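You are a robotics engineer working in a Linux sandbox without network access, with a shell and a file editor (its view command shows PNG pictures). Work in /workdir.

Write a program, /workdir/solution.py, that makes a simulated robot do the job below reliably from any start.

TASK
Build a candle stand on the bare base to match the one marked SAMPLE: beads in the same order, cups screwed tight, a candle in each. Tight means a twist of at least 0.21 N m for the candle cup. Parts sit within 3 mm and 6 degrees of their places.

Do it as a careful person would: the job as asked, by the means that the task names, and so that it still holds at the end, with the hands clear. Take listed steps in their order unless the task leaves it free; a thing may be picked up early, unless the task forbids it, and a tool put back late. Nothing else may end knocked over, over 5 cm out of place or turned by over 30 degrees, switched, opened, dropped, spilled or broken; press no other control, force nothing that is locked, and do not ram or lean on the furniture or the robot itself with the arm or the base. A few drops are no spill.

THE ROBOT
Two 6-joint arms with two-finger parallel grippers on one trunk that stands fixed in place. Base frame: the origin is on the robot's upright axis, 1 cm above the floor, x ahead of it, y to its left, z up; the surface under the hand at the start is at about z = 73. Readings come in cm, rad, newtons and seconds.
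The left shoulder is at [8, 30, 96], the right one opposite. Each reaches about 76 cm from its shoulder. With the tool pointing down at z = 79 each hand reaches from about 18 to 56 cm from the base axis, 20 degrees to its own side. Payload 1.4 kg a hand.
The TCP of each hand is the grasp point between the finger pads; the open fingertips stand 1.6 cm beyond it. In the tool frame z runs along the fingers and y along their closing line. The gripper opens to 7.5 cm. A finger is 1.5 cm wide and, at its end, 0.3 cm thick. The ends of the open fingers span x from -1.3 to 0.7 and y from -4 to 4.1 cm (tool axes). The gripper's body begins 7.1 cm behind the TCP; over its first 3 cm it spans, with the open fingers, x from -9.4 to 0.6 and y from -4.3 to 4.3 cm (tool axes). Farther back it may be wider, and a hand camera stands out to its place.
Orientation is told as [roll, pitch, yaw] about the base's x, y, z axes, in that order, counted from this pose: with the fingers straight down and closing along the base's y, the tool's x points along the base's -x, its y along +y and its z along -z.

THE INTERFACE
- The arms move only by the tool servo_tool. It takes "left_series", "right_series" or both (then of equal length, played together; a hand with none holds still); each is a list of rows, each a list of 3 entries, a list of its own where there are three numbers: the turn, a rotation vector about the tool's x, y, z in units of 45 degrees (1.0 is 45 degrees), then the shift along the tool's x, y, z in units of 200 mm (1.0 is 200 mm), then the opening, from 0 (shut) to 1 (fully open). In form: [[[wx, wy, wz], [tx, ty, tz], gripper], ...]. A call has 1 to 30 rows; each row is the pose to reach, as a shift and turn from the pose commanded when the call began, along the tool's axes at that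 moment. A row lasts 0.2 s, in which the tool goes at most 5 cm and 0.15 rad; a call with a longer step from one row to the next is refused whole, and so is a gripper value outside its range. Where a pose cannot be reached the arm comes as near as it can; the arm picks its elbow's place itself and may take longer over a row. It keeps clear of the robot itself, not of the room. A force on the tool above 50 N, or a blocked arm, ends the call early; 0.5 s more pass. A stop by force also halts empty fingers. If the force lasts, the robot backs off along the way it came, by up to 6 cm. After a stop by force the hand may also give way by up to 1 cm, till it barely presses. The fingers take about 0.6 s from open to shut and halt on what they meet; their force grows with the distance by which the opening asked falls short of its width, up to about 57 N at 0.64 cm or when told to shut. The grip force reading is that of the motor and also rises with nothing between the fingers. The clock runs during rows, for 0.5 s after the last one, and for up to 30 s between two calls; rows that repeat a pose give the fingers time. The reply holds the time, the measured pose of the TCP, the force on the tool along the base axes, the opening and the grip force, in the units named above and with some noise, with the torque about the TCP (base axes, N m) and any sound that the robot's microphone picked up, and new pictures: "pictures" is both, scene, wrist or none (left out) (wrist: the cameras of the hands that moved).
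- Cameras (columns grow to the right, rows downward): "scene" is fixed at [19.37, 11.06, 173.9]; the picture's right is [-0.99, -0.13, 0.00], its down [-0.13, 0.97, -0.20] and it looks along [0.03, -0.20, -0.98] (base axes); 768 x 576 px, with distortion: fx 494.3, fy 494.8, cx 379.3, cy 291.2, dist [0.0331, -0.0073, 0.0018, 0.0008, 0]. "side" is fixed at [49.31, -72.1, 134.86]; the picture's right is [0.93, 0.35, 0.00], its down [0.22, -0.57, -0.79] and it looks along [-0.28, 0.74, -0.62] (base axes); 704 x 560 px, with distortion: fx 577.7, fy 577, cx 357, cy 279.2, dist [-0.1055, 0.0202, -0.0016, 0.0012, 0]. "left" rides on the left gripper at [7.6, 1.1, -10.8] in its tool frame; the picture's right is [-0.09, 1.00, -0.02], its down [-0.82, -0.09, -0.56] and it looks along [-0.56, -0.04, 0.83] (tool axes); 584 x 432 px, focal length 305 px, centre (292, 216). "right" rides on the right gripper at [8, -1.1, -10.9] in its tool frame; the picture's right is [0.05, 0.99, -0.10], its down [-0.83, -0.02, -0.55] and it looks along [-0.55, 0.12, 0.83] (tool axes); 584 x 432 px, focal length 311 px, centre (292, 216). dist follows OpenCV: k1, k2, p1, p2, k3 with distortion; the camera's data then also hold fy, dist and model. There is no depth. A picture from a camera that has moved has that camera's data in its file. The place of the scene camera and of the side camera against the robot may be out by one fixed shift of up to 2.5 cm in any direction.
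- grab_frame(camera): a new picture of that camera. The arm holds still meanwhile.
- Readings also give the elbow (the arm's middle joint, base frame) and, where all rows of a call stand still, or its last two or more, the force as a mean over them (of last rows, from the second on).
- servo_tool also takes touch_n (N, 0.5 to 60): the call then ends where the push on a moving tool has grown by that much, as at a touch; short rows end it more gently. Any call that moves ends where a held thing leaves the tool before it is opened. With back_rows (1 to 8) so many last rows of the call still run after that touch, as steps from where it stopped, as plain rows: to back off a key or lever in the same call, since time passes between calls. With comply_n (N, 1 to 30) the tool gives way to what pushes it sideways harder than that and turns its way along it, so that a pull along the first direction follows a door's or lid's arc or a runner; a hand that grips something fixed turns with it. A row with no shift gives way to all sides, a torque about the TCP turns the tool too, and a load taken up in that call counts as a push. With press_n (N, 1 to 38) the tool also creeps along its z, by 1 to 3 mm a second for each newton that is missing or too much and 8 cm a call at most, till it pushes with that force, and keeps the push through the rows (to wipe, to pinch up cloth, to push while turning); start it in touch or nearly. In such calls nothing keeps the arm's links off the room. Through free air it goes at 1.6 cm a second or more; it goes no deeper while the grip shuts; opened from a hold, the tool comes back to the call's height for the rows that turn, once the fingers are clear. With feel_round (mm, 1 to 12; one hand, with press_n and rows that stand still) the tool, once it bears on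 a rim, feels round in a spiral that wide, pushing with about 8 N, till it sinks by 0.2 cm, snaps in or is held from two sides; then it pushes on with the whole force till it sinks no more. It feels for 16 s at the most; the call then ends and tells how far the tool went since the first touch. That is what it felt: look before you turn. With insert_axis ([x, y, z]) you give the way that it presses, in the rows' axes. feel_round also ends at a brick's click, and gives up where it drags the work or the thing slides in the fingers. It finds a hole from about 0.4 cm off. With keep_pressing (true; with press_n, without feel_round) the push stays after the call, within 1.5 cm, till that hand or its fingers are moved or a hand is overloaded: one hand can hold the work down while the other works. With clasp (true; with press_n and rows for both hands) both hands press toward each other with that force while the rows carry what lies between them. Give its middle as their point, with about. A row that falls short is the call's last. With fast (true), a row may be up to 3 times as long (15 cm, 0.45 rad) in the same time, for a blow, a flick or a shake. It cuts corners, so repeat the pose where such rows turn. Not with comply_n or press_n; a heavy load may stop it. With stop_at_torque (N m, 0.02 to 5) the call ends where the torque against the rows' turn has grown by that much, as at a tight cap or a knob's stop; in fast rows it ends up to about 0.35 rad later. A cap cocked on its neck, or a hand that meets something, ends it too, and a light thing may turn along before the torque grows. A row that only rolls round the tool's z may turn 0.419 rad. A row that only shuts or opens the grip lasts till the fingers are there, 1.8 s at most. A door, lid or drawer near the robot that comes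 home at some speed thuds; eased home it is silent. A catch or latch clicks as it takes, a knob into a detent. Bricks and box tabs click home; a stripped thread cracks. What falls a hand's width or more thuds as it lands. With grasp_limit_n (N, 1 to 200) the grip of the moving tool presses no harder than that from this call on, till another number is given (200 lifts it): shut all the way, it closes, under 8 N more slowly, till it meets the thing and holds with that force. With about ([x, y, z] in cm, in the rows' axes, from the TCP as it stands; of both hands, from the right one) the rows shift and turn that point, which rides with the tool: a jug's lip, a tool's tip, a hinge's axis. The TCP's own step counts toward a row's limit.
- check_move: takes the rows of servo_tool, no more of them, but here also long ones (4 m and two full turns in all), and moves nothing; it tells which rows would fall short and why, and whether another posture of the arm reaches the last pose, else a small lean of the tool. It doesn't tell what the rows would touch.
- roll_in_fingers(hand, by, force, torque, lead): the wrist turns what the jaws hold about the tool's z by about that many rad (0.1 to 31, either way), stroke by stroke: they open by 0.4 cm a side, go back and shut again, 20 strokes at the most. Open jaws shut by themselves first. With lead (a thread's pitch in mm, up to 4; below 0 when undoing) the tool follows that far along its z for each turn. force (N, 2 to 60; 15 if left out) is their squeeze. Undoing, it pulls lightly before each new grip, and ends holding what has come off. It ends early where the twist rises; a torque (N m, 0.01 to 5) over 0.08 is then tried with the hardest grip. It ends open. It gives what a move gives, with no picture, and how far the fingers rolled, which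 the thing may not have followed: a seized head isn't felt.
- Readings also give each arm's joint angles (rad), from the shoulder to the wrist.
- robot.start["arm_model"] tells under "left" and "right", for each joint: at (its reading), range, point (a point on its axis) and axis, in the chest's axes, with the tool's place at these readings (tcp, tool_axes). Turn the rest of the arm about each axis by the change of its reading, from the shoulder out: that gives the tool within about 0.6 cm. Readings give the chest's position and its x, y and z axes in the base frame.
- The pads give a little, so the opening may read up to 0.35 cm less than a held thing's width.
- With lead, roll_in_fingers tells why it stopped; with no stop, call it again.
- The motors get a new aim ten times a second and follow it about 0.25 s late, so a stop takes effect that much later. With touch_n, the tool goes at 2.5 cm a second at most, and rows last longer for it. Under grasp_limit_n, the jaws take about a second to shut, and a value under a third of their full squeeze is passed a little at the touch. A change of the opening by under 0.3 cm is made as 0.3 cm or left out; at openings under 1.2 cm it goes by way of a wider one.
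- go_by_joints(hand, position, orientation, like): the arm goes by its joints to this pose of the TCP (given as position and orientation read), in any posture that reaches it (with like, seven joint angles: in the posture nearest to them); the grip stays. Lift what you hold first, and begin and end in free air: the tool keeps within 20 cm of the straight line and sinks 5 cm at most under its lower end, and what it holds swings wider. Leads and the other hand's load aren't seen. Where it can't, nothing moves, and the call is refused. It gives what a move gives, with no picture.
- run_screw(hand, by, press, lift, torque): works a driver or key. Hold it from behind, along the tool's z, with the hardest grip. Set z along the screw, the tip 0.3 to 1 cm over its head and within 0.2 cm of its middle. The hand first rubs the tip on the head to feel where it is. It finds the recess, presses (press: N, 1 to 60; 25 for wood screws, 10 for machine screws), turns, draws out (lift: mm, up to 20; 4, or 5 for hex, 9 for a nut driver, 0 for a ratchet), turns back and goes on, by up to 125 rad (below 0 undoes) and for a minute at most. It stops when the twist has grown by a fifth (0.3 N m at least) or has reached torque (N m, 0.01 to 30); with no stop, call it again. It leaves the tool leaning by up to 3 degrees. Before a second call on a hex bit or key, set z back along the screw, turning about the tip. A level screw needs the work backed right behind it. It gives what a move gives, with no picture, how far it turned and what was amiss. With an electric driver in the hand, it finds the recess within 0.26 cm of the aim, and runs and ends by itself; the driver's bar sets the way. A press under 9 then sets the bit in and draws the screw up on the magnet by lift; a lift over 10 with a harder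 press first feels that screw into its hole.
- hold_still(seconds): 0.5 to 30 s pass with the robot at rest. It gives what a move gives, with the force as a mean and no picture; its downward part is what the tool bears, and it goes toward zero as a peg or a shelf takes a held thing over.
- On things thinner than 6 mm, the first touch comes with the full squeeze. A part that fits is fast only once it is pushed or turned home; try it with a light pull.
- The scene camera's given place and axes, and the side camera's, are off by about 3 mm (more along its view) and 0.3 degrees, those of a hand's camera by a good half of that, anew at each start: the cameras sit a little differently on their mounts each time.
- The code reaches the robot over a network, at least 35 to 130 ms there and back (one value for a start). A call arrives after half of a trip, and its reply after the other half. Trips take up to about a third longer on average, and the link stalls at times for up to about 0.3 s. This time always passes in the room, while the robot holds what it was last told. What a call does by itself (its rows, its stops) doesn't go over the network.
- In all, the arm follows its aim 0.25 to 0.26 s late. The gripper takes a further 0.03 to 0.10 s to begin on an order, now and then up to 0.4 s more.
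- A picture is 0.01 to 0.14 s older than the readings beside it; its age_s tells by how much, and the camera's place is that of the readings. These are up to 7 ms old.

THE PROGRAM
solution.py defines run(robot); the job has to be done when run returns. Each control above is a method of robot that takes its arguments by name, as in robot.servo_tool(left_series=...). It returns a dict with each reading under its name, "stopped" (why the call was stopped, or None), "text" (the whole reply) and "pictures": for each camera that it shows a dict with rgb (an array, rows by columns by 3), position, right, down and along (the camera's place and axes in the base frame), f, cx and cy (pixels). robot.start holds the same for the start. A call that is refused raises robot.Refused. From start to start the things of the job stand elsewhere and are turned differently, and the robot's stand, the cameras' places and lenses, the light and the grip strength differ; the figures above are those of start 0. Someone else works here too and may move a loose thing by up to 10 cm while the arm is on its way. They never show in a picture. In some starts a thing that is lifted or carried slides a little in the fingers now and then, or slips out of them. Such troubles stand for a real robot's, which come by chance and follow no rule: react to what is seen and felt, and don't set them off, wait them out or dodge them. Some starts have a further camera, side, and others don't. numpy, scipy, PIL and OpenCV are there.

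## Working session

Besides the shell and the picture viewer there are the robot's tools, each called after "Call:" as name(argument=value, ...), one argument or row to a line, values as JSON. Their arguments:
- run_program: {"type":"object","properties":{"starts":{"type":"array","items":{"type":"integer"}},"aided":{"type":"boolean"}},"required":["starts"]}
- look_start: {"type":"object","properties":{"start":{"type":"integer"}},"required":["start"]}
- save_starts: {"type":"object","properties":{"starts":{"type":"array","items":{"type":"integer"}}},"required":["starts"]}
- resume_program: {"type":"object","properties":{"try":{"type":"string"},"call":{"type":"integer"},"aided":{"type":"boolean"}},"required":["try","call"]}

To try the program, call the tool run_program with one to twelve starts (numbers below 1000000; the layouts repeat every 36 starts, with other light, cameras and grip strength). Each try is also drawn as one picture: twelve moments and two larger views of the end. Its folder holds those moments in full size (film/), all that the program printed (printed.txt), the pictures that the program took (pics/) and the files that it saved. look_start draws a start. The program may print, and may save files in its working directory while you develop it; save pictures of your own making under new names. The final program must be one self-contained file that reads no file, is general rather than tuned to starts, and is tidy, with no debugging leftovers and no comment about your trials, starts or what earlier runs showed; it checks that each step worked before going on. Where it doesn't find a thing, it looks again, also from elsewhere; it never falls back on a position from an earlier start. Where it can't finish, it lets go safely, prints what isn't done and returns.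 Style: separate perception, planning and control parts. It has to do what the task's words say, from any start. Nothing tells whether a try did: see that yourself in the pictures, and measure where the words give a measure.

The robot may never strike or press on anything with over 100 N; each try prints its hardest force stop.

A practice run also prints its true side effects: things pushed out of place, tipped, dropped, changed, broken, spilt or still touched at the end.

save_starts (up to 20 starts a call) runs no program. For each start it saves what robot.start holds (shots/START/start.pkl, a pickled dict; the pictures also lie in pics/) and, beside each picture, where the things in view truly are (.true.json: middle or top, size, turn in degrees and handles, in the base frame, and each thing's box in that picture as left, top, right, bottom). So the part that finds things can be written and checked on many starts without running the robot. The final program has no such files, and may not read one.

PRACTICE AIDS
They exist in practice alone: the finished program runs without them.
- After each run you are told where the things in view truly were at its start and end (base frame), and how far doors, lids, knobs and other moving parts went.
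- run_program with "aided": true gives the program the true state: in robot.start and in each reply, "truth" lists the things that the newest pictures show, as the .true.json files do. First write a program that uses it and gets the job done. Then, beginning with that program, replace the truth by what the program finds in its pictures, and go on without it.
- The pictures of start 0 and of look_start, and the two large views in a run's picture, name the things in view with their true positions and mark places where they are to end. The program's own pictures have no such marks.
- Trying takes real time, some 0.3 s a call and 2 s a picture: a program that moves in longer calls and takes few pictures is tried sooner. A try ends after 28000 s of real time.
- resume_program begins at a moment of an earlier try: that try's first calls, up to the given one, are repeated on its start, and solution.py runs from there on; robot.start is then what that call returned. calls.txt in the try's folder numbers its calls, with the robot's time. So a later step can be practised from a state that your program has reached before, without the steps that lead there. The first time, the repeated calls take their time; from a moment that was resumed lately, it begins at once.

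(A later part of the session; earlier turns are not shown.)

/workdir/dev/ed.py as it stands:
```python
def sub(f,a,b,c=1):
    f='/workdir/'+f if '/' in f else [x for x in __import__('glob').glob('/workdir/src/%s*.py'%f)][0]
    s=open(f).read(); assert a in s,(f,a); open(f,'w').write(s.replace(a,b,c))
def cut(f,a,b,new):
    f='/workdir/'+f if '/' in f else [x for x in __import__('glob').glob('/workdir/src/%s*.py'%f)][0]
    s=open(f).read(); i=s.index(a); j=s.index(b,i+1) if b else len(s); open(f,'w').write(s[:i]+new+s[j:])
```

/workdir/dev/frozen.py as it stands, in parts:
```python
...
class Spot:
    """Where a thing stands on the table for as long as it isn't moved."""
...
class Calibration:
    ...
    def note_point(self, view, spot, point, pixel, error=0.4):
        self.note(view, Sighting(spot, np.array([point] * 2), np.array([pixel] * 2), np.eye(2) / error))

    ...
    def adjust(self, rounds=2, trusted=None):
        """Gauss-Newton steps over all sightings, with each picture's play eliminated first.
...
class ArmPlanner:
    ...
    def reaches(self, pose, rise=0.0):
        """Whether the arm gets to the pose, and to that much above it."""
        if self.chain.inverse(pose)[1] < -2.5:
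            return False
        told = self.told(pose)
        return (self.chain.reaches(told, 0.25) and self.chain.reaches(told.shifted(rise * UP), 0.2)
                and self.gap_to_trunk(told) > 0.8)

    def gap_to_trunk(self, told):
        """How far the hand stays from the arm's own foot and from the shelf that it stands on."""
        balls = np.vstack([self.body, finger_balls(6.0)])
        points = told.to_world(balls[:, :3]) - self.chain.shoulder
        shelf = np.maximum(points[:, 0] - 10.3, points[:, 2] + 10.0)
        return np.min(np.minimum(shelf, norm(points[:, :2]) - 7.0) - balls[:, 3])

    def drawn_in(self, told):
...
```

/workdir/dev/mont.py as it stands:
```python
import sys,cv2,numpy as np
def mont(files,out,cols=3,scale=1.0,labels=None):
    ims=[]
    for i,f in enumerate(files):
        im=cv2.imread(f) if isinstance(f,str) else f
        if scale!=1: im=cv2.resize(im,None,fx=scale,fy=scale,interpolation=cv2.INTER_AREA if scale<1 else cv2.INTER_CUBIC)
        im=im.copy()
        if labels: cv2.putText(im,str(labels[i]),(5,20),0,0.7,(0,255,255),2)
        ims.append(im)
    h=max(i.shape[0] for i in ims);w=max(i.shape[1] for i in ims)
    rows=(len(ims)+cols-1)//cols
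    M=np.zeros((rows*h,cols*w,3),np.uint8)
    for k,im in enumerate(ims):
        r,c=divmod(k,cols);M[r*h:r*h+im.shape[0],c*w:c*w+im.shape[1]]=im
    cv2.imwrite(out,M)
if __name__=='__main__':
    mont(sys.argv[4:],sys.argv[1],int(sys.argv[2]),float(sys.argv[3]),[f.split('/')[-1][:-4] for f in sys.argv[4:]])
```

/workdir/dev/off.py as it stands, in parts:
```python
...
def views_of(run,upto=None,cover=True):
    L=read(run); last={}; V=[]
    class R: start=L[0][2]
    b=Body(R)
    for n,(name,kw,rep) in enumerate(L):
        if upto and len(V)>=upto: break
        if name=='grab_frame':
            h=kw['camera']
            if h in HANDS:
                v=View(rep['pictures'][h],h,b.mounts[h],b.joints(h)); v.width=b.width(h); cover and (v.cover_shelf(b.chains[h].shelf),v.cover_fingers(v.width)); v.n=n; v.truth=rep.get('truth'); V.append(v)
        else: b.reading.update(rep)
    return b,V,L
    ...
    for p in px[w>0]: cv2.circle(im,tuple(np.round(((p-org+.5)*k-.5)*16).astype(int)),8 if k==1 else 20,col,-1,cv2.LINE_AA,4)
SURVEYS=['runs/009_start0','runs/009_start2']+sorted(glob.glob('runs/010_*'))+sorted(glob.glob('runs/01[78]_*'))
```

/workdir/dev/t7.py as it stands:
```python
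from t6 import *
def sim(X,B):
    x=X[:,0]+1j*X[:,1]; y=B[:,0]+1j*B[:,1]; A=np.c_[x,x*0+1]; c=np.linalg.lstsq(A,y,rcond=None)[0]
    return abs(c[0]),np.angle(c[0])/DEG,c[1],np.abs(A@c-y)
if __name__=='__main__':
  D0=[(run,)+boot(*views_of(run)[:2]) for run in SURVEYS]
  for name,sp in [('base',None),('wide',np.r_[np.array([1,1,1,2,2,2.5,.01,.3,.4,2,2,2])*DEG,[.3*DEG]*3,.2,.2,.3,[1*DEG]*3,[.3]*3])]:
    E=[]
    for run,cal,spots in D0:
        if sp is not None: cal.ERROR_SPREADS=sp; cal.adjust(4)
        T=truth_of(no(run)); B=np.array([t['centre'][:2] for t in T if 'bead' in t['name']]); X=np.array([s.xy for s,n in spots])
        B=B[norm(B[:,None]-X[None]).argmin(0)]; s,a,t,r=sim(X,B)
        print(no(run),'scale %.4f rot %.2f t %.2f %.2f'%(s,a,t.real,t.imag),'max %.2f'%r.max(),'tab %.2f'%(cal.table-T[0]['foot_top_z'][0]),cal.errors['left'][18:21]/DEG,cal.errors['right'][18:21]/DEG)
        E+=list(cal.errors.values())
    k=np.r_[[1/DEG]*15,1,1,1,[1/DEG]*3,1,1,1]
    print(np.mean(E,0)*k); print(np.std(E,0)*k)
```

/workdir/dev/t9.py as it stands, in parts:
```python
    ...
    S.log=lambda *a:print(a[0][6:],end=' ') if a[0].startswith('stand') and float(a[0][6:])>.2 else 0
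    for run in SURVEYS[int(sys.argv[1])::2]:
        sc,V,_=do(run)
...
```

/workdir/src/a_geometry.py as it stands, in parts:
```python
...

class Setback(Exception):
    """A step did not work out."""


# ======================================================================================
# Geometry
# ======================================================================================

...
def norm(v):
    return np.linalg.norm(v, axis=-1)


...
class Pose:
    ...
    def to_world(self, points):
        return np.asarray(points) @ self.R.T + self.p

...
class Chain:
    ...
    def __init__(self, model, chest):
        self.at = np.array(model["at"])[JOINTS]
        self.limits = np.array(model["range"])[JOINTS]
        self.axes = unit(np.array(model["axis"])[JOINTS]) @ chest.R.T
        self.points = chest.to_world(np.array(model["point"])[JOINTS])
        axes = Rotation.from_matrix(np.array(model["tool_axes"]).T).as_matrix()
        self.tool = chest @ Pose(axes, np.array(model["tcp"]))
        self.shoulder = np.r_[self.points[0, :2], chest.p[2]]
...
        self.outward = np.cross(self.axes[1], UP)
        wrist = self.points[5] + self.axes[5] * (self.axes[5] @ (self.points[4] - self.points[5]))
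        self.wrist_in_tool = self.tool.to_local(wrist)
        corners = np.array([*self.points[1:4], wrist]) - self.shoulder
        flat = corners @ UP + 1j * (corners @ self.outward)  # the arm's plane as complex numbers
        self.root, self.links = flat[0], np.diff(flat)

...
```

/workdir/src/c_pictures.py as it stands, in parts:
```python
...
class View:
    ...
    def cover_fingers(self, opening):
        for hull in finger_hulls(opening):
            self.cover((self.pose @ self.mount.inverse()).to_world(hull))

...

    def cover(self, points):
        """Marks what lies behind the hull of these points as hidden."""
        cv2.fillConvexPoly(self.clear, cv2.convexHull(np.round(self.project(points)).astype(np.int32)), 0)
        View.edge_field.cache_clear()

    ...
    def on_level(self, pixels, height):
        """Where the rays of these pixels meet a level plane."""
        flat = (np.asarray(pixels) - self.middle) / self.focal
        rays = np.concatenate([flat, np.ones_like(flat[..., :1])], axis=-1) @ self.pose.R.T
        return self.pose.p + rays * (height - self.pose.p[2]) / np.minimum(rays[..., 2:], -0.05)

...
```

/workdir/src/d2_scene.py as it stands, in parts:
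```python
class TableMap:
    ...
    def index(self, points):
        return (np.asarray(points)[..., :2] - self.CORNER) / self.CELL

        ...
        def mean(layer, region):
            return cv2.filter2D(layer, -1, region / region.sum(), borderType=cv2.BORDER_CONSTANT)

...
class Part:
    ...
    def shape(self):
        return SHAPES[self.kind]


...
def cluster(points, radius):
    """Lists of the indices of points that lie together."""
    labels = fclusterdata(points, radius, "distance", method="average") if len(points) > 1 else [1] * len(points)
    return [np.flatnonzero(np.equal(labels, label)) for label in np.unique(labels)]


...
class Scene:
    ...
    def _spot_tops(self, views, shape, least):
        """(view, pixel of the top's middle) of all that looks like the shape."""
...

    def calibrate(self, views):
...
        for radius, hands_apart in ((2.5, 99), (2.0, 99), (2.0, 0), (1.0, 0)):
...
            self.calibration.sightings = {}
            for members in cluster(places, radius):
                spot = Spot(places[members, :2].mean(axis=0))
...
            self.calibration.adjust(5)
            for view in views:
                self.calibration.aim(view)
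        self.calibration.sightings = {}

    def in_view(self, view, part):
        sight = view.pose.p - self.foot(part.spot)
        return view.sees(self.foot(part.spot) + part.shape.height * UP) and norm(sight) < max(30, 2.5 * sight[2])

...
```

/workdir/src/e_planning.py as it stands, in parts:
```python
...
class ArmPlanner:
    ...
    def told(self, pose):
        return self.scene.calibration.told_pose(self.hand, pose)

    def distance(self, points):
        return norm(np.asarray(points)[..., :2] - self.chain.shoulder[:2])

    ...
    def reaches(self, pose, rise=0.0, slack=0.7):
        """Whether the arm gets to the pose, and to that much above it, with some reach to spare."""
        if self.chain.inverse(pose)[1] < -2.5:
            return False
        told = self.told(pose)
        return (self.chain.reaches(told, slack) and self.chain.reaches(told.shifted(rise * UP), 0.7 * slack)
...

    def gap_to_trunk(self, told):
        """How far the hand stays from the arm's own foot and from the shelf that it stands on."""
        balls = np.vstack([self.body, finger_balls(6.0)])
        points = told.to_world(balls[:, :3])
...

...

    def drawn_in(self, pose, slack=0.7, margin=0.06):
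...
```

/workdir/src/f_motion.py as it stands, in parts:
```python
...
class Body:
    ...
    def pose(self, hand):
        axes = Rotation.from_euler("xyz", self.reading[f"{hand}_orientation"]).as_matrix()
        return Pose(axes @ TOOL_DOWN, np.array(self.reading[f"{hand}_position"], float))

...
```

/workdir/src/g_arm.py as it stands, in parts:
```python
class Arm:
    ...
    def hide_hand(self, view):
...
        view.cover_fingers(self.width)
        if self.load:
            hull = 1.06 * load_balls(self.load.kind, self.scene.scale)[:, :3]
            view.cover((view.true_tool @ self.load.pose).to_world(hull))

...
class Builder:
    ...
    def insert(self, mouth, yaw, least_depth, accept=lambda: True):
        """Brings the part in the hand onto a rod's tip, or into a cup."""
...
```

View /workdir/view/a.png

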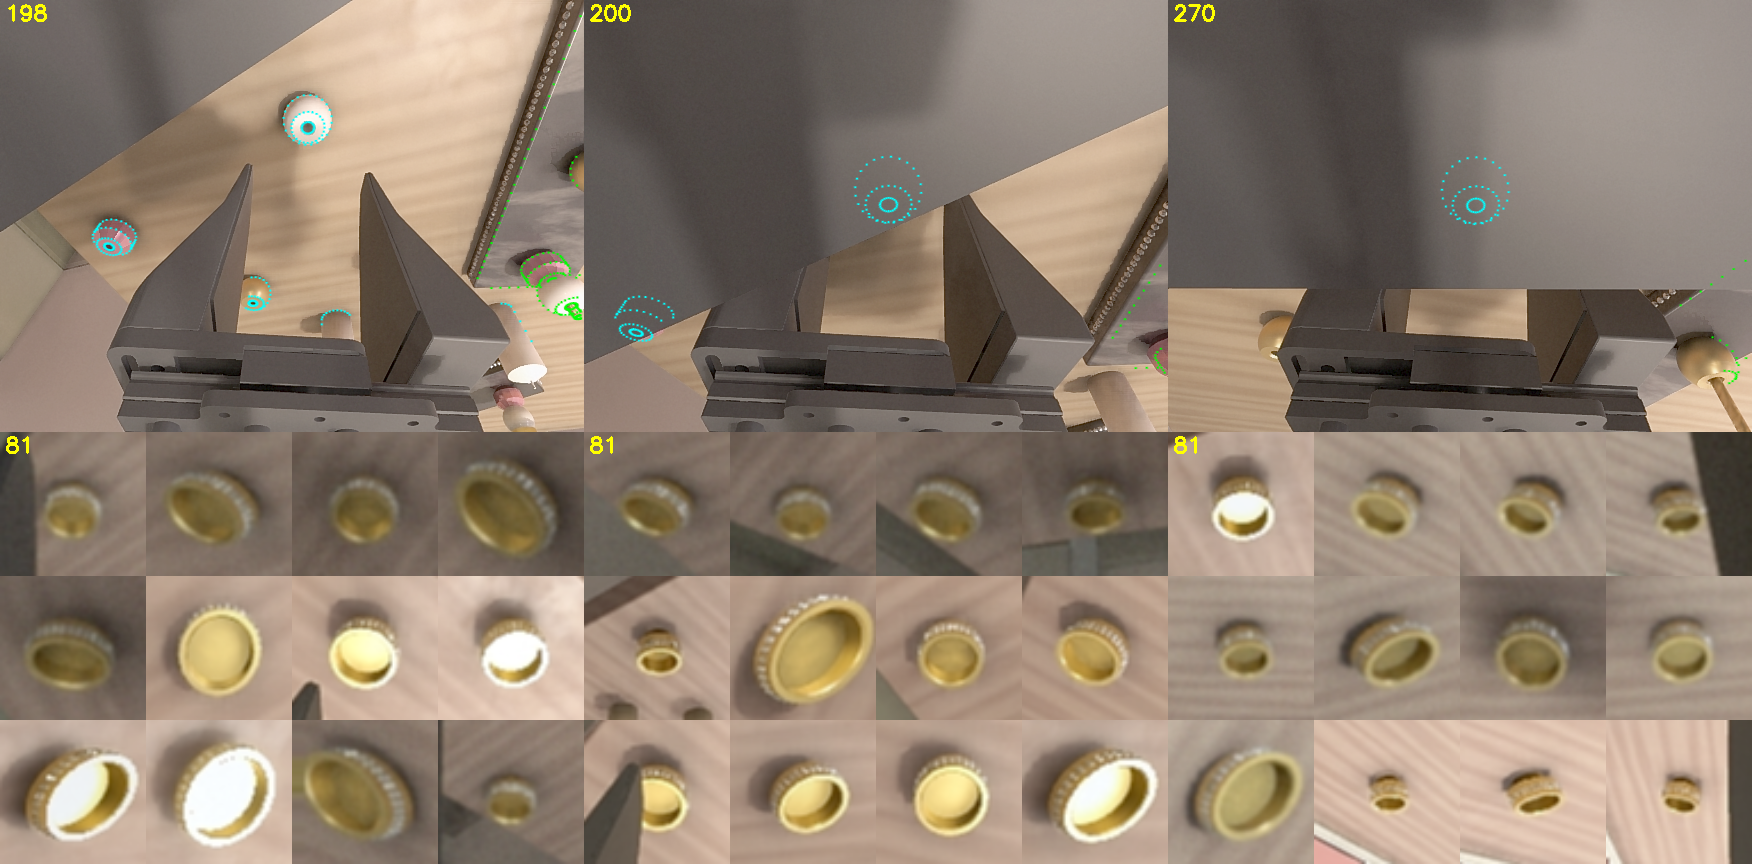

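```bash
cd /workdir && cat > /tmp/e.py <<'EOF'
import sys; sys.path.insert(0,'dev')
from ed import *
# shelf
sub('a_','''        self.outward = np.cross(self.axes[1], UP)
''','''        self.shelf = self.shoulder + [10.3, 0.0, -10.0]  # on the front edge of what the arms stand on
        self.outward = np.cross(self.axes[1], UP)
''')
sub('e_','''        points = told.to_world(balls[:, :3]) - self.chain.shoulder
        shelf = np.maximum(points[:, 0] - 10.3, points[:, 2] + 10.0)
        return np.min(np.minimum(shelf, norm(points[:, :2]) - 7.0) - balls[:, 3])
''','''        points = told.to_world(balls[:, :3])
        shelf = np.max((points - self.chain.shelf)[:, ::2], axis=1)
        return np.min(np.minimum(shelf, self.distance(points) - 7.0) - balls[:, 3])

    def sees_past_shelf(self, pose):
        """Whether the hand's camera has the fingertips in view at this pose."""
        eye, tips = pose.to_world([self.eye, [2.0, 0.0, 1.6]]) - self.chain.shelf
        return tips[2] > 0 or eye[0] * tips[2] < tips[0] * eye[2] or eye[0] > 0
''')
sub('e_','and self.gap_to_trunk(told) > 0.8)','and self.gap_to_trunk(told) > 0.8 and self.sees_past_shelf(pose))')
sub('c_','''    def cover(self, points):''','''    def cover_shelf(self, edge):
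        """Marks as hidden what lies under a level plate that reaches from behind the robot to this edge."""
        if self.pose.p[2] > edge[2]:
            pixels = np.moveaxis(np.indices(self.clear.shape)[::-1], 0, -1)
            self.clear[self.on_level(pixels, edge[2])[..., 0] < edge[0] + 0.3] = 0

    def cover(self, points):''')
sub('g_','''        view.cover_fingers(self.width)
''','''        view.cover_shelf(self.chain.shelf)
        view.cover_fingers(self.width)
''')
sub('dev/off.py','cover and v.cover_fingers(v.width);','cover and (v.cover_shelf(b.chains[h].shelf),v.cover_fingers(v.width));')
sub('dev/off.py',"+sorted(glob.glob('runs/017_*'))","+sorted(glob.glob('runs/01[78]_*'))")
# Setback first
sub('f_','''class Setback(Exception):
    """A step did not work out."""


''','')
sub('a_','''# ======================================================================================
# Geometry''','''
class Setback(Exception):
    """A step did not work out."""


# ======================================================================================
# Geometry''')
cut('d2','    def calibrate(self, views):','    def in_view','''    def calibrate(self, views):
        """A first calibration from the beads and cups, which are told apart ever more finely."""
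        tops = [(view, pixel, shape.height) for shape in (ROUND_BEAD, CUP)
                for view, pixel in self._spot_tops(views, shape, 0.42)]
        if len(tops) < 20:
            raise Setback("too few parts were seen")
        for radius, hands_apart in ((2.5, 99), (2.0, 99), (2.0, 0), (1.0, 0)):
            places = np.array([np.r_[view.on_level(pixel, self.table + top)[:2], 99 * top,
                                     hands_apart * HANDS.index(view.hand)] for view, pixel, top in tops])
            self.calibration.sightings = {}
            for members in cluster(places, radius):
                spot = Spot(places[members, :2].mean(axis=0))
                for view, pixel, top in (tops[k] for k in members if len(members) > 1):
                    self.calibration.note_point(view, spot, top * UP, pixel)
            self.calibration.adjust(5)
            for view in views:
                self.calibration.aim(view)
        self.calibration.sightings = {}

''')
EOF
python3 /tmp/e.py; sed -i 's/for run in SURVEYS\[int(sys.argv\[1\])::2\]/for run in SURVEYS[int(sys.argv[1])::2]/' dev/t9.py; (python3 dev/t9.py 20 > /tmp/o0 2>&1 & python3 dev/t9.py 21 > /tmp/o1 2>&1; wait); cat /tmp/o0 /tmp/o1 | cut -c1-220
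```

```text
0.60 101 36s 11 cry 0.46 cup 0.37 met 0.44 pea 0.52 err 0.24 base 0.03 0.3 sc 1.000 cp/mpcm/cp []
0.23 0.59 111 35s 14 can 0.29 cry 0.48 cup 0.42 met 0.53 pea 0.56 err 0.17 base 0.08 0.5 sc 1.004 cp/mpcm/cp ['candle[ 18. -46.] 0.29']
0.27 0.60 77 38s 14 can 0.29 cry 0.52 cup 0.43 met 0.46 pea 0.51 err 0.10 base 0.03 0.1 sc 1.001 cp/mpcm/cp ['candle[ 30. -79.] 0.32', 'candle[ 29. -73.] 0.30']
0.24 Traceback (most recent call last):
  File "/workdir/dev/t9.py", line 19, in <module>
    sc,V,_=do(run)
           ~~^^^^^
  File "/workdir/dev/t9.py", line 12, in do
    print(no(run),'%.0fs'%(time.time()-t),sum(map(len,good.values())),' '.join('%s %.2f'%(k[:3],min(v)) for k,v in sorted(good.items())),'err %.2f'%err,'base %.2f %.1f'%(norm(tr(sc.base.xy)-tb['centre'][:2]),wrap(sc.base
                                                                                                                                                                                  ^^^^^^^^^^
AttributeError: 'NoneType' object has no attribute 'xy'
0.35 0.63 109 34s 14 can 0.62 cry 0.58 cup 0.54 met 0.61 pea 0.55 err 0.06 base 0.06 -0.1 sc 1.001 cp/mpcm/cp []
0.22 0.59 114 34s 11 cry 0.43 cup 0.37 met 0.36 pea 0.49 err 0.15 base 0.05 0.0 sc 1.000 cp/mpcm/cp ['candle[ 43. -72.] 0.31']
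0.24 0.50 79 32s 14 can 0.28 cry 0.50 cup 0.42 met 0.50 pea 0.49 err 0.13 base 0.05 -0.5 sc 1.001 cp/mpcm/cp []
0.56 82 36s 11 cry 0.41 cup 0.39 met 0.44 pea 0.43 err 0.16 base 0.07 -0.3 sc 0.999 cp/mpcm/cp ['candle[ 21. -77.] 0.31', 'candle[ 21. -84.] 0.29', 'cup[104.  36.] 0.28']
0.28 Traceback (most recent call last):
  File "/workdir/dev/t9.py", line 19, in <module>
    sc,V,_=do(run)
           ~~^^^^^
  File "/workdir/dev/t9.py", line 13, in do
    '/'.join(''.join((k or '?')[0] for k in r) for r in sc.read_sample(V)),bad[:3])
                                                        ~~~~~~~~~~~~~~^^^
  File "/workdir/src/d2_scene.py", line 300, in read_sample
    kinds = iter(bead_kinds(views, self.on_stand(self.sample, seats + ROUND_BEAD.height / 2 * UP), True))
                                   ~~~~~~~~~~~~~^^^^^^^^^^^^^^^^^^^^^^^^^^^^^^^^^^^^^^^^^^^^^^^^^
  File "/workdir/src/d2_scene.py", line 152, in on_stand
    return self.calibration.frame(spot).to_world(self.scale * np.asarray(points))
           ~~~~~~~~~~~~~~~~~~~~~~^^^^^^
  File "/workdir/src/d1_calibration.py", line 37, in frame
    return Pose(turn(spot.yaw * UP), np.r_[spot.xy, self.table])
                     ^^^^^^^^
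AttributeError: 'NoneType' object has no attribute 'yaw'
```

```bash
cd /workdir && wc -l src/* && cat src/a_geometry.py src/b_shapes.py
```

```text
   171 src/a_geometry.py
   157 src/b_shapes.py
   240 src/c_pictures.py
   132 src/d1_calibration.py
   369 src/d2_scene.py
   316 src/e_planning.py
    65 src/f_motion.py
   428 src/g_arm.py
   193 src/h_job.py
  2071 total
"""Builds a candle stand like the sample: threads the beads, screws on the cups, sets the candles.

The file has four parts: geometry, perception, planning and control. Lengths are in cm and
angles in radians, in the robot's base frame unless a name says otherwise.
"""
import collections
import functools
import itertools
import re
from dataclasses import dataclass

import cv2
import numpy as np
from scipy import ndimage
from scipy.cluster.hierarchy import fclusterdata
from scipy.spatial.distance import cdist
from scipy.spatial.transform import Rotation


class Setback(Exception):
    """A step did not work out."""


# ======================================================================================
# Geometry
# ======================================================================================

HANDS = ("left", "right")
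UP = np.array([0.0, 0.0, 1.0])
TOOL_DOWN = np.diag([-1.0, 1.0, -1.0])
JOINTS = [0, 1, 3, 4, 5, 6]  # the readings hold an unused third joint
FULL_OPENING = 7.5
DEG = np.pi / 180


def norm(v):
    return np.linalg.norm(v, axis=-1)


def unit(v):
    v = np.asarray(v, float)
    return v / np.maximum(norm(v), 1e-12)[..., None]


def turn(vector):
    """Rotation matrix of a rotation vector."""
    return cv2.Rodrigues(np.asarray(vector, float))[0]


def turn_vector(matrix):
    return Rotation.from_matrix(matrix).as_rotvec()


def wrap(angle, period=2 * np.pi):
    return (angle + period / 2) % period - period / 2


def heading(angle):
    """Level unit vector(s) at that angle from the base's x."""
    return np.stack([np.cos(angle), np.sin(angle), np.zeros_like(angle)], axis=-1)


def bearing(v):
    return np.arctan2(v[..., 1], v[..., 0])


def angle_about(axis, a, b):
    """Angle that turns a to b about the axis."""
    return np.arctan2(axis @ np.cross(a, b), a @ b - (a @ axis) * (b @ axis))


def attitude(yaw, lean=0.0, toward=None):
    """Tool axes with the fingers down at that yaw, then leant to point toward a bearing."""
    toward = yaw if toward is None else toward
    return turn(lean * heading(toward - np.pi / 2)) @ turn(yaw * UP) @ TOOL_DOWN


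@dataclass
class Pose:
    """A frame: its axes are the columns of R, its origin is p."""
    R: np.ndarray
    p: np.ndarray

    def __matmul__(self, other):
        return Pose(self.R @ other.R, self.R @ other.p + self.p)

    def inverse(self):
        return Pose(self.R.T, -self.R.T @ self.p)

    def to_world(self, points):
        return np.asarray(points) @ self.R.T + self.p

    def to_local(self, points):
        return (np.asarray(points) - self.p) @ self.R

    def shifted(self, shift):
        return Pose(self.R, self.p + shift)

    def toward(self, other, share):
        step = turn(share * turn_vector(other.R @ self.R.T))
        return Pose(step @ self.R, self.p + share * (other.p - self.p))

    def gap(self, other):
        """Distance and angle to another pose."""
        return norm(other.p - self.p), norm(turn_vector(other.R @ self.R.T))


class Chain:
    """Kinematics of one arm: a swivel, three pitch joints, a side joint and a roll."""

    LINK_MASSES = (1.4, 1.0, 0.45, 0.4, 0.6)  # kg, rough: only used to shape the sag

    def __init__(self, model, chest):
        self.at = np.array(model["at"])[JOINTS]
        self.limits = np.array(model["range"])[JOINTS]
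        self.axes = unit(np.array(model["axis"])[JOINTS]) @ chest.R.T
        self.points = chest.to_world(np.array(model["point"])[JOINTS])
        axes = Rotation.from_matrix(np.array(model["tool_axes"]).T).as_matrix()
        self.tool = chest @ Pose(axes, np.array(model["tcp"]))
        self.shoulder = np.r_[self.points[0, :2], chest.p[2]]
        self.shelf = self.shoulder + [10.3, 0.0, -10.0]  # on the front edge of what the arms stand on
        self.outward = np.cross(self.axes[1], UP)
        wrist = self.points[5] + self.axes[5] * (self.axes[5] @ (self.points[4] - self.points[5]))
        self.wrist_in_tool = self.tool.to_local(wrist)
        corners = np.array([*self.points[1:4], wrist]) - self.shoulder
        flat = corners @ UP + 1j * (corners @ self.outward)  # the arm's plane as complex numbers
        self.root, self.links = flat[0], np.diff(flat)

    def forward(self, q):
        """The tool's pose, and each joint's axis and a point on it."""
        moved = Pose(np.eye(3), np.zeros(3))
        axes, points = np.empty((6, 3)), np.empty((6, 3))
        for k in range(6):
            axes[k], points[k] = moved.R @ self.axes[k], moved.to_world(self.points[k])
            step = turn(self.axes[k] * (q[k] - self.at[k]))
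            moved = moved @ Pose(step, self.points[k] - step @ self.points[k])
        return moved @ self.tool, axes, points

    def gravity_torques(self, q):
        tool, axes, points = self.forward(q)
        centres = np.array([(points[1] + points[2]) / 2, (points[2] + points[3]) / 2,
                            points[4], points[5], points[5] + 5 * tool.R[:, 2]])
        weights = -0.0981 * np.outer(self.LINK_MASSES, UP)
        moments = np.cross(centres[None] - points[:, None], weights[None])
        return np.triu(np.einsum("jlk,jk->jl", moments, axes), -1).sum(axis=1)

    def inverse(self, pose):
        """Joint angles for a pose with the elbow up, and the reach that is left over."""
        wrist = pose.to_world(self.wrist_in_tool) - self.shoulder
        outward = unit(wrist * [1, 1, 0])
        last = pose.R[:, 2] @ UP + 1j * (pose.R[:, 2] @ outward)
        last *= abs(self.links[2]) / max(abs(last), 1e-9)
        span = wrist @ UP + 1j * (wrist @ outward) - last - self.root
        upper, fore = abs(self.links[0]), abs(self.links[1])
        cosine = (upper ** 2 + abs(span) ** 2 - fore ** 2) / (2 * upper * abs(span))
        first = upper * span / abs(span) * np.exp(-1j * np.arccos(np.clip(cosine, -1, 1)))
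        pitches = np.angle(np.array([first, span - first, last]) / self.links)
        swivel = angle_about(self.axes[0], self.outward, outward)
        carried = turn(swivel * self.axes[0]) @ turn(pitches[2] * self.axes[1])
        rest = carried.T @ pose.R @ self.tool.R.T
        side = angle_about(self.axes[4], self.axes[5], rest @ self.axes[5])
        rest = turn(-side * self.axes[4]) @ rest
        roll = angle_about(self.axes[5], self.axes[4], rest @ self.axes[4])
        change = np.r_[swivel, np.diff(pitches, prepend=0.0), side, roll]
        middle = self.limits.mean(axis=1)
        return middle + wrap(self.at + change - middle), upper + fore - abs(span)

    def reaches(self, pose, slack=0.5, margin=0.04):
        q, left_over = self.inverse(pose)
        inside = np.all(q > self.limits[:, 0] + margin) and np.all(q < self.limits[:, 1] - margin)
        return bool(inside and left_over > slack)
@dataclass
class Outline:
    """Points on the edges that a thing shows, the edges' directions, and their weights."""
    points: np.ndarray
    tangents: np.ndarray
    weights: np.ndarray

    @staticmethod
    def join(outlines):
        return Outline(np.concatenate([o.points for o in outlines], axis=-2),
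                       np.concatenate([o.tangents for o in outlines], axis=-2),
                       np.concatenate([o.weights for o in outlines], axis=-1))

    def placed(self, pose, scale=1.0):
        return Outline(pose.to_world(scale * self.points), self.tangents @ pose.R.T, self.weights)


@dataclass(frozen=True)
class Turned:
    """A round shape, standing on the origin, at its nominal size.

    A ring is (radius, height, weight, slopes of the two faces that meet in it); a slope is the
    elevation of the face's normal in degrees. A wall is (radius, bottom, top, weight), a ball is
    (radius, weight) and a hollow is (radius, height of its floor, weight).
    """
    radius: float
    height: float
    rings: tuple
    wall: tuple = None
    ball: tuple = None
    hollow: tuple = None
    crown: float = 0.0  # what stands above the height without showing an edge

    @property
    def top(self):
        return self.height + self.crown

    def outline(self, eye, count=24):
        """The edges seen from an eye point (or an array of them) in the shape's own frame."""
        eye = np.asarray(eye)[..., None, :]
        angles = np.arange(count) * 2 * np.pi / count
        pieces = [self._ring(eye, angles, *ring) for ring in self.rings]
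        if self.wall:
            pieces += [self._wall(eye, count // 4, side) for side in (-1, 1)]
        if self.ball:
            pieces.append(self._horizon(eye, angles))
        if self.hollow:
            pieces.append(self._floor(eye, angles))
        return Outline.join(pieces)

    @staticmethod
    def _ring(eye, angles, radius, height, weight, slopes):
        outward = heading(angles)
        points = radius * outward + height * UP + 0 * eye
        sight = unit(eye - points)
        facing = np.max([np.sum(sight * (np.cos(s * DEG) * outward + np.sin(s * DEG) * UP), -1)
                         for s in slopes], axis=0)
        return Outline(points, np.cross(UP, outward) + 0 * eye, weight * (facing > 0) / len(angles))

    def _wall(self, eye, count, side):
        radius, bottom, top, weight = self.wall
        away = np.maximum(norm(eye[..., :2]), radius)
        outward = heading(bearing(eye) + side * np.arccos(radius / away))
        points = radius * outward + np.outer(np.linspace(bottom, top, 2 * count + 1)[1::2], UP)
        seen = np.minimum(2 * (away - radius) / norm(eye - points), 1)
        return Outline(points, UP + 0 * points, weight * seen / (2 * count))

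    def _floor(self, eye, angles):
        radius, floor, weight = self.hollow
        ring = self._ring(eye, angles, radius, floor, weight, (90,))
        at_rim = ring.points + (eye - ring.points) * (self.height - floor) / np.maximum(eye[..., 2:] - floor, 0.1)
        return Outline(ring.points, ring.tangents, ring.weights * (norm(at_rim[..., :2]) < 0.92 * radius))

    def _horizon(self, eye, angles):
        radius, weight = self.ball
        sight = eye - self.height / 2 * UP
        sine = radius / norm(sight)[..., None]
        first = unit(np.cross(sight, [0.6, 0.8, 0.0]))
        outward = np.cos(angles)[:, None] * first + np.sin(angles)[:, None] * np.cross(unit(sight), first)
        points = radius * (sine * unit(sight) + np.sqrt(1 - sine ** 2) * outward)
        seen = np.abs(points[..., 2]) < self.height / 2
        return Outline(points + self.height / 2 * UP, np.cross(unit(sight), outward),
                       weight * seen / len(angles))


ROUND_BEAD = Turned(1.395, 2.12, ball=(1.385, 1.3),
                    rings=((0.34, 2.08, 1.0, (90,)), (0.915, 2.08, 0.7, (90, 50))))
CUT_BEAD = Turned(1.395, 2.12, wall=(1.365, 0.6, 1.52, 0.2),
                  rings=((0.33, 2.07, 1.0, (90,)), (0.845, 2.07, 0.5, (90, 40)),
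                         (1.365, 1.52, 1.0, (40, 0)), (1.365, 0.6, 0.7, (0, -40))))
CUP = Turned(1.875, 2.6, hollow=(1.53, 1.3, 0.8),
             rings=((1.53, 2.6, 1.0, (90,)), (1.83, 2.6, 1.0, (90, 0)), (1.78, 0.95, 0.8, (0,))))
CANDLE = Turned(1.43, 5.89, wall=(1.43, 0.0, 5.89, 0.8), crown=0.6,
                rings=((1.43, 5.89, 1.2, (65, 0)), (1.41, 0.0, 0.6, (0, -90))))
SHAPES = {"crystal": CUT_BEAD, "pearl": ROUND_BEAD, "metal": ROUND_BEAD, "cup": CUP, "candle": CANDLE}
BEAD_TINTS = {"crystal": (0.54, 0.0), "pearl": (0.13, 0.15), "metal": (0.31, 0.56)}  # log r/g, log g/b

PLATE = np.array([11.54, 3.84, 1.6])  # half the length, half the width, the thickness
ROD_FEET = np.array([[-8.46, 0.0, 0.0], [0.0, 0.0, 0.0], [8.46, 0.0, 0.0]])
ROD_BEADS = (2, 4, 2)
ROD_RADIUS = 0.25
ROD_TIPS = PLATE[2] + ROUND_BEAD.height * np.array(ROD_BEADS) + 0.79
CUP_FLOOR = 1.43


def seat_of(rod, level):
    """Where the foot of a rod's part number `level` belongs, in the stand's frame."""
    beads = min(level, ROD_BEADS[rod])
    return ROD_FEET[rod] + (PLATE[2] + ROUND_BEAD.height * beads + CUP_FLOOR * (level > beads)) * UP


def mouth_of(rod, level):
    """Where that part's foot goes in: at the rod's tip, or at the cup's rim."""
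    if level > ROD_BEADS[rod]:
        return seat_of(rod, ROD_BEADS[rod]) + CUP.height * UP
    return ROD_FEET[rod] + ROD_TIPS[rod] * UP


def plate_outline():
    corners = PLATE * [[1, 1, 1], [-1, 1, 1], [-1, -1, 1], [1, -1, 1]]
    sides = []
    for start, end in zip(corners, np.roll(corners, -1, axis=0)):
        points = np.linspace(start, end, int(norm(end - start) / 0.6))[1:-1]
        sides.append(Outline(points, unit(end - start) + 0 * points, np.full(len(points), 0.03)))
    return Outline.join(sides)


def rod_outline(rod, eye, beads=0):
    """The edges of what stands out of a rod above that many beads."""
    bottom, tip = seat_of(rod, beads)[2], ROD_TIPS[rod]
    shape = Turned(ROD_RADIUS, tip, rings=((0.8 * ROD_RADIUS, tip, 0.3, (90, 0)),),
                   wall=(ROD_RADIUS, bottom, tip, 0.15 * (tip - bottom)))
    return shape.outline(eye - ROD_FEET[rod], 40).placed(Pose(np.eye(3), ROD_FEET[rod]))


def unhidden(points, eye, discs):
    """Which points the eye sees past level discs (x, y, z, radius)."""
    rise = discs[:, 2] - points[:, 2:]
    crossing = points[:, None] + (eye - points)[:, None] * (rise / np.maximum(eye[2] - points[:, 2:], 0.1))[..., None]
    return ~np.any((rise > 0.15) & (norm(crossing[..., :2] - discs[:, :2]) < discs[:, 3]), axis=1)


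def stand_outline(stacks, eye):
    """The edges of a stand that has these kinds of parts on its rods."""
    pieces, discs = [plate_outline()], []
    for rod, stack in enumerate(stacks):
        if "cup" not in stack:
            pieces.append(rod_outline(rod, eye, len(stack)))
        for level, kind in enumerate(stack):
            seat, shape = seat_of(rod, level), SHAPES[kind]
            edges = shape.outline(eye - seat).placed(Pose(np.eye(3), seat))
            pieces.append(Outline(edges.points, edges.tangents, 0.4 * edges.weights))
            discs += [np.r_[seat + share * shape.height * UP, 0.9 * shape.radius]
                      for share in ((0.3, 0.5, 0.7) if kind in BEAD_TINTS else (0.2, 0.4, 0.6, 0.8, 1.0))]
    whole = Outline.join(pieces)
    shown = (whole.weights > 0) & unhidden(whole.points, eye, np.reshape(discs, (-1, 4)))
    return Outline(whole.points[shown], whole.tangents[shown], whole.weights[shown])
```

```bash
cd /workdir && cat src/c_pictures.py
```

```text
# ======================================================================================
# Perception
# ======================================================================================


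def finger_hulls(opening):
    """Corners, in the tool frame, of convex pieces that cover the fingers and their rail."""
    finger = [(0.7, 0.4, 1.75), (-0.8, 0.4, 1.75), (0.1, 3.4, -5.4), (-7.0, 3.4, -4.6), (0.7, 2.4, -8.0)]
    hulls = [np.array([(x, side * (opening / 2 + y), z) for x, thick, z in finger for y in (-0.12, thick)])
             for side in (-1, 1)]
    return hulls + [np.array(list(itertools.product((0.0, -10.0), (-6.0, 6.0), (-5.7, -9.5))))]


def camera_pose(picture):
    axes = np.array([picture["right"], picture["down"], picture["along"]]).T
    return Pose(Rotation.from_matrix(axes).as_matrix(), np.array(picture["position"], float))


class View:
    """A hand camera's picture. Its pose starts as the told one and is then calibrated."""

    CHANNELS = np.array([[0.35, 0.45, 0.2], [0.9, -0.9, 0.0], [0.4, 0.4, -0.8]], np.float32)

    def __init__(self, picture, hand, mount, joints):
        self.rgb, self.hand, self.mount, self.joints = picture["rgb"], hand, mount, joints
        self.focal, self.middle = picture["f"], np.array([picture["cx"], picture["cy"]]) - 0.5
        self.pose = camera_pose(picture)
        self.tool = self.true_tool = self.pose @ mount.inverse()
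        self.clear = np.zeros(self.rgb.shape[:2], np.uint8)
        self.clear[3:-3, 3:-3] = 1

    def cover_fingers(self, opening):
        for hull in finger_hulls(opening):
            self.cover((self.pose @ self.mount.inverse()).to_world(hull))

    def cover_shelf(self, edge):
        """Marks as hidden what lies under a level plate that reaches from behind the robot to this edge."""
        if self.pose.p[2] > edge[2]:
            pixels = np.moveaxis(np.indices(self.clear.shape)[::-1], 0, -1)
            self.clear[self.on_level(pixels, edge[2])[..., 0] < edge[0] + 0.3] = 0

    def cover(self, points):
        """Marks what lies behind the hull of these points as hidden."""
        cv2.fillConvexPoly(self.clear, cv2.convexHull(np.round(self.project(points)).astype(np.int32)), 0)
        View.edge_field.cache_clear()

    def project(self, points):
        local = self.pose.to_local(points)
        return local[..., :2] / np.maximum(local[..., 2:], 1e-3) * self.focal + self.middle

    def on_level(self, pixels, height):
        """Where the rays of these pixels meet a level plane."""
        flat = (np.asarray(pixels) - self.middle) / self.focal
        rays = np.concatenate([flat, np.ones_like(flat[..., :1])], axis=-1) @ self.pose.R.T
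        return self.pose.p + rays * (height - self.pose.p[2]) / np.minimum(rays[..., 2:], -0.05)

    @staticmethod
    def sample(image, pixels):
        flat = np.clip(np.reshape(pixels, (-1, 2)), -9, 9999).astype(np.float32)
        rows = np.resize(flat, (len(flat) // 512 + 1, 512, 2))
        values = cv2.remap(image, rows, None, cv2.INTER_LINEAR).reshape(-1, *image.shape[2:])
        return values[:len(flat)].reshape(np.shape(pixels)[:-1] + image.shape[2:])

    def sees(self, points):
        return self.sample(self.clear, self.project(points)) > 0

    def colours(self, points):
        return self.sample(self.rgb, self.project(points)).astype(float)

    @functools.lru_cache(maxsize=1)
    def gradients(self):
        """Colour gradients (rows, columns, channel) along x and y, in units of a faint edge."""
        image = cv2.GaussianBlur(self.rgb.astype(np.float32) @ self.CHANNELS.T, (0, 0), 0.6)
        light = np.sqrt(cv2.GaussianBlur(image[..., 0], (0, 0), 12) + 15)[..., None]
        gx, gy = (cv2.Scharr(image, -1, *order) / light for order in ((1, 0), (0, 1)))
        faint = 2.2 * np.median(np.hypot(norm(gx), norm(gy))[self.clear > 0])
        return gx / faint, gy / faint

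    @functools.lru_cache(maxsize=1)
    def edge_field(self):
        """Each pixel's edge direction as a doubled angle, of length 0 (flat) to 1 (clear)."""
        gx, gy = self.gradients()
        xx, yy, xy = (gx * gx).sum(2), (gy * gy).sum(2), (gx * gy).sum(2)
        return np.dstack([xx - yy, 2 * xy]) * (self.clear / (xx + yy + 1))[..., None]

    def trace(self, outline):
        """An outline's pixels, their normals in the picture and the weights of those in view."""
        pixels = self.project(outline.points)
        along = unit(self.project(outline.points + 0.01 * outline.tangents) - pixels)
        return pixels, along[..., ::-1] * [1, -1], outline.weights * self.sample(self.clear, pixels)

    def rate_shifts(self, outline, shifts):
        """The weight of the outline that lies on edges, for each of these shifts in space."""
        _, normals, weights = self.trace(outline)
        used = weights > 0
        met = self.sample(self.edge_field(), self.project(outline.points[used] + shifts[:, None]))
        return np.einsum("spk,pk->s", met, heading(2 * bearing(normals[used]))[:, :2] * weights[used, None])

    def edge_quality(self, pixels, normals):
        """Strength of the edges across these normals, and how clear they are (-1 to 1)."""
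        gx, gy = (self.sample(g, pixels) for g in self.gradients())
        across = np.sum((gx * normals[..., :1] + gy * normals[..., 1:]) ** 2, axis=-1)
        total = np.sum(gx ** 2 + gy ** 2, axis=-1)
        return np.sqrt(across), (2 * across - total) / (total + 1)

    def best_shift(self, outline, reach):
        """The shift in pixels, within reach, at which the outline lies best on edges."""
        pixels, normals, weights = self.trace(outline)
        steps = np.linspace(-reach, reach, 2 * int(reach / 1.2) + 3)
        shifts = np.stack(np.meshgrid(steps, steps), axis=-1).reshape(-1, 2)
        shifts = shifts[norm(shifts) <= reach]
        used = weights > 0
        quality = self.edge_quality(pixels[used] + shifts[:, None], normals[used])[1]
        fit = quality @ weights[used] * (1 - 0.1 * (norm(shifts) / reach) ** 2)
        return shifts[np.argmax(fit)]

    def edges_near(self, pixels, normals):
        """Offsets along the normals of the edges close by, with weights (0 where there is none)."""
        offsets = np.arange(-5.0, 5.5)
        strength, quality = self.edge_quality(pixels[:, None] + offsets[:, None] * normals[:, None],
                                              normals[:, None])
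        before, here, after = strength[:, :-2], strength[:, 1:-1], strength[:, 2:]
        peak = (here > before) & (here >= after)
        fine = 0.5 * (after - before) / np.maximum(2 * here - before - after, 1e-6)
        share = here / (strength.max(axis=1, keepdims=True) + 1e-6)
        return offsets[1:-1] + peak * fine, peak * np.maximum(quality[:, 1:-1], 0) * np.sqrt(share)


@dataclass
class Match:
    """How an outline came to lie on a picture's edges."""
    change: np.ndarray  # the fitted parameters
    score: float  # 0 to 1, over what is in view
    seen: float  # share of the outline that is in view
    pixels: np.ndarray  # the edge found for each outline point
    normals: np.ndarray
    weights: np.ndarray


def match_outline(view, outline_at, spreads, reach=0.0):
    """Fits the parameters of outline_at, each expected within its spread, to the picture."""
    spreads = np.asarray(spreads, float)
    change = np.zeros(len(spreads))
    shift = view.best_shift(outline_at(change), reach) if reach else np.zeros(2)
    for width in (1.6, 1.1, 0.8):
        outline = outline_at(change)
        pixels, normals, weights = view.trace(outline)
        slopes = np.stack([np.sum((view.project(outline_at(change + nudge).points) - pixels) * normals, 1)
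                           for nudge in np.diag(0.01 * spreads)], axis=1) / 0.01
        offsets, quality = view.edges_near(pixels + shift, normals)
        expected = normals @ shift
        offsets, shift = offsets + expected[:, None], np.zeros(2)
        for _ in range(4):
            votes = quality * np.exp(-0.5 * ((offsets - expected[:, None]) / width) ** 2)
            support = votes.sum(axis=1)
            found = (votes * offsets).sum(axis=1) / (support + 1e-9)
            trust = 20 * weights * support / (support + 0.15) / width ** 2
            step = np.linalg.solve(slopes.T @ (trust[:, None] * slopes) + np.eye(len(spreads)),
                                   slopes.T @ (trust * found) - change / spreads)
            expected = slopes @ step
        change = change + step * spreads
    support = weights * np.minimum(support, 1)
    return Match(change, support.sum() / (weights.sum() + 1e-9), weights.sum() / (outline.weights.sum() + 1e-9),
                 pixels + found[:, None] * normals, normals, support)


def outline_of(shape, pose, scale, view, count=24):
    return shape.outline(pose.to_local(view.pose.p) / scale, count).placed(pose, scale)


def match_standing(view, shape, foot, scale, reach=0.3):
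    """Fits an upright shape whose foot is within reach (cm) of that point. Returns foot and match.

    The foot keeps its height, or, where the view is too flat for that, its distance.
    """
    sight = unit(view.pose.p - foot)
    aside = heading(bearing(sight) + np.pi / 2)
    plane = np.array([aside, np.cross(aside, UP if sight[2] > 0.55 else sight)])

    def outline_at(change):
        return outline_of(shape, Pose(np.eye(3), foot + change @ plane), scale, view)

    match = match_outline(view, outline_at, [reach + 0.3] * 2, reach * view.focal / norm(foot - view.pose.p))
    return foot + match.change @ plane, match


def match_held(view, shape, pose, scale, freely):
    """Fits a shape that had this pose in the tool frame. Returns its pose there now, and the match.

    It may have slid downward; freely, also across the pads and round their closing line.
    """
    down = view.true_tool.R.T @ -UP
    axes = np.array([unit(down * [1, 0, 1]), unit(np.cross([0, 1, 0], down)), [0, 1, 0]])
    pivot = pose.to_world(pose.to_local([0, 0, 0.7]) * UP)

    def pose_at(change):
        tilt = turn([0, change[3], 0])
        return Pose(tilt, pivot - tilt @ pivot + change[:3] @ axes) @ pose

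    def outline_at(change, count=64):
        return outline_of(shape, view.true_tool @ pose_at(change), scale, view, count)

    wide = (np.linspace(-0.6, 0.6, 21), np.linspace(-0.12, 0.12, 5), np.linspace(-0.7, 0.7, 15))
    across, between, tilts = wide if freely else ([0.0], [0.0], [0.0])
    shifts = np.array(list(itertools.product(np.arange(-0.8, 1.3, 0.08), across, between)))
    rates = [view.rate_shifts(outline_at(np.r_[0, 0, 0, tilt], 32), shifts @ axes @ view.true_tool.R.T)
             * (1 - 0.08 * norm(shifts) - 0.1 * abs(tilt)) for tilt in tilts]
    k, n = np.unravel_index(np.argmax(rates), np.shape(rates))
    rough = np.r_[shifts[n], tilts[k]]
    match = match_outline(view, lambda change: outline_at(rough + change),
                          [0.3, 0.3, 0.1, 0.08] if freely else [0.3, 0.002, 0.002, 0.001])
    return pose_at(rough + match.change), match


def spot_standing(view, shape, level, scale, least=0.33):
    """Feet of everything in the picture that looks like this shape standing on that level."""
    rows, columns = view.clear.shape
    coarse, fine = (columns // 24, rows // 24), (columns * 2 // 3, rows * 2 // 3)

    def grid(size):
        axes = [(np.arange(n) + 0.5) * full / n - 0.5 for n, full in zip(size, (columns, rows))]
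        return np.stack(np.meshgrid(*axes), axis=-1).astype(np.float32)

    top = scale * shape.height
    feet = view.on_level(grid(coarse), level + top) - top * UP
    outline = shape.outline((view.pose.p - feet) / scale, 16)
    pixels, normals, _ = view.trace(Outline(feet[:, :, None] + scale * outline.points,
                                            outline.tangents, outline.weights))
    doubled = 2 * bearing(normals)
    share = outline.weights / outline.weights.sum(axis=-1, keepdims=True)
    template = np.concatenate([pixels - grid(coarse)[:, :, None],
                               heading(doubled)[..., :2] * share[..., None]], axis=-1).astype(np.float32)
    edges, anchors, score = cv2.GaussianBlur(view.edge_field(), (0, 0), 0.7), grid(fine), 0
    for k in range(template.shape[2]):
        layer = cv2.resize(template[:, :, k], fine)
        met = cv2.remap(edges, anchors + layer[..., :2], None, cv2.INTER_LINEAR)
        score = score + met[..., 0] * layer[..., 2] + met[..., 1] * layer[..., 3]
    peaks = (score > least) & (score == ndimage.maximum_filter(score, 11))
    feet = view.on_level(anchors[peaks][np.argsort(-score[peaks])], level + top) - top * UP
    return feet[unit(view.pose.p - feet)[:, 2] > 0.45][:16]
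```

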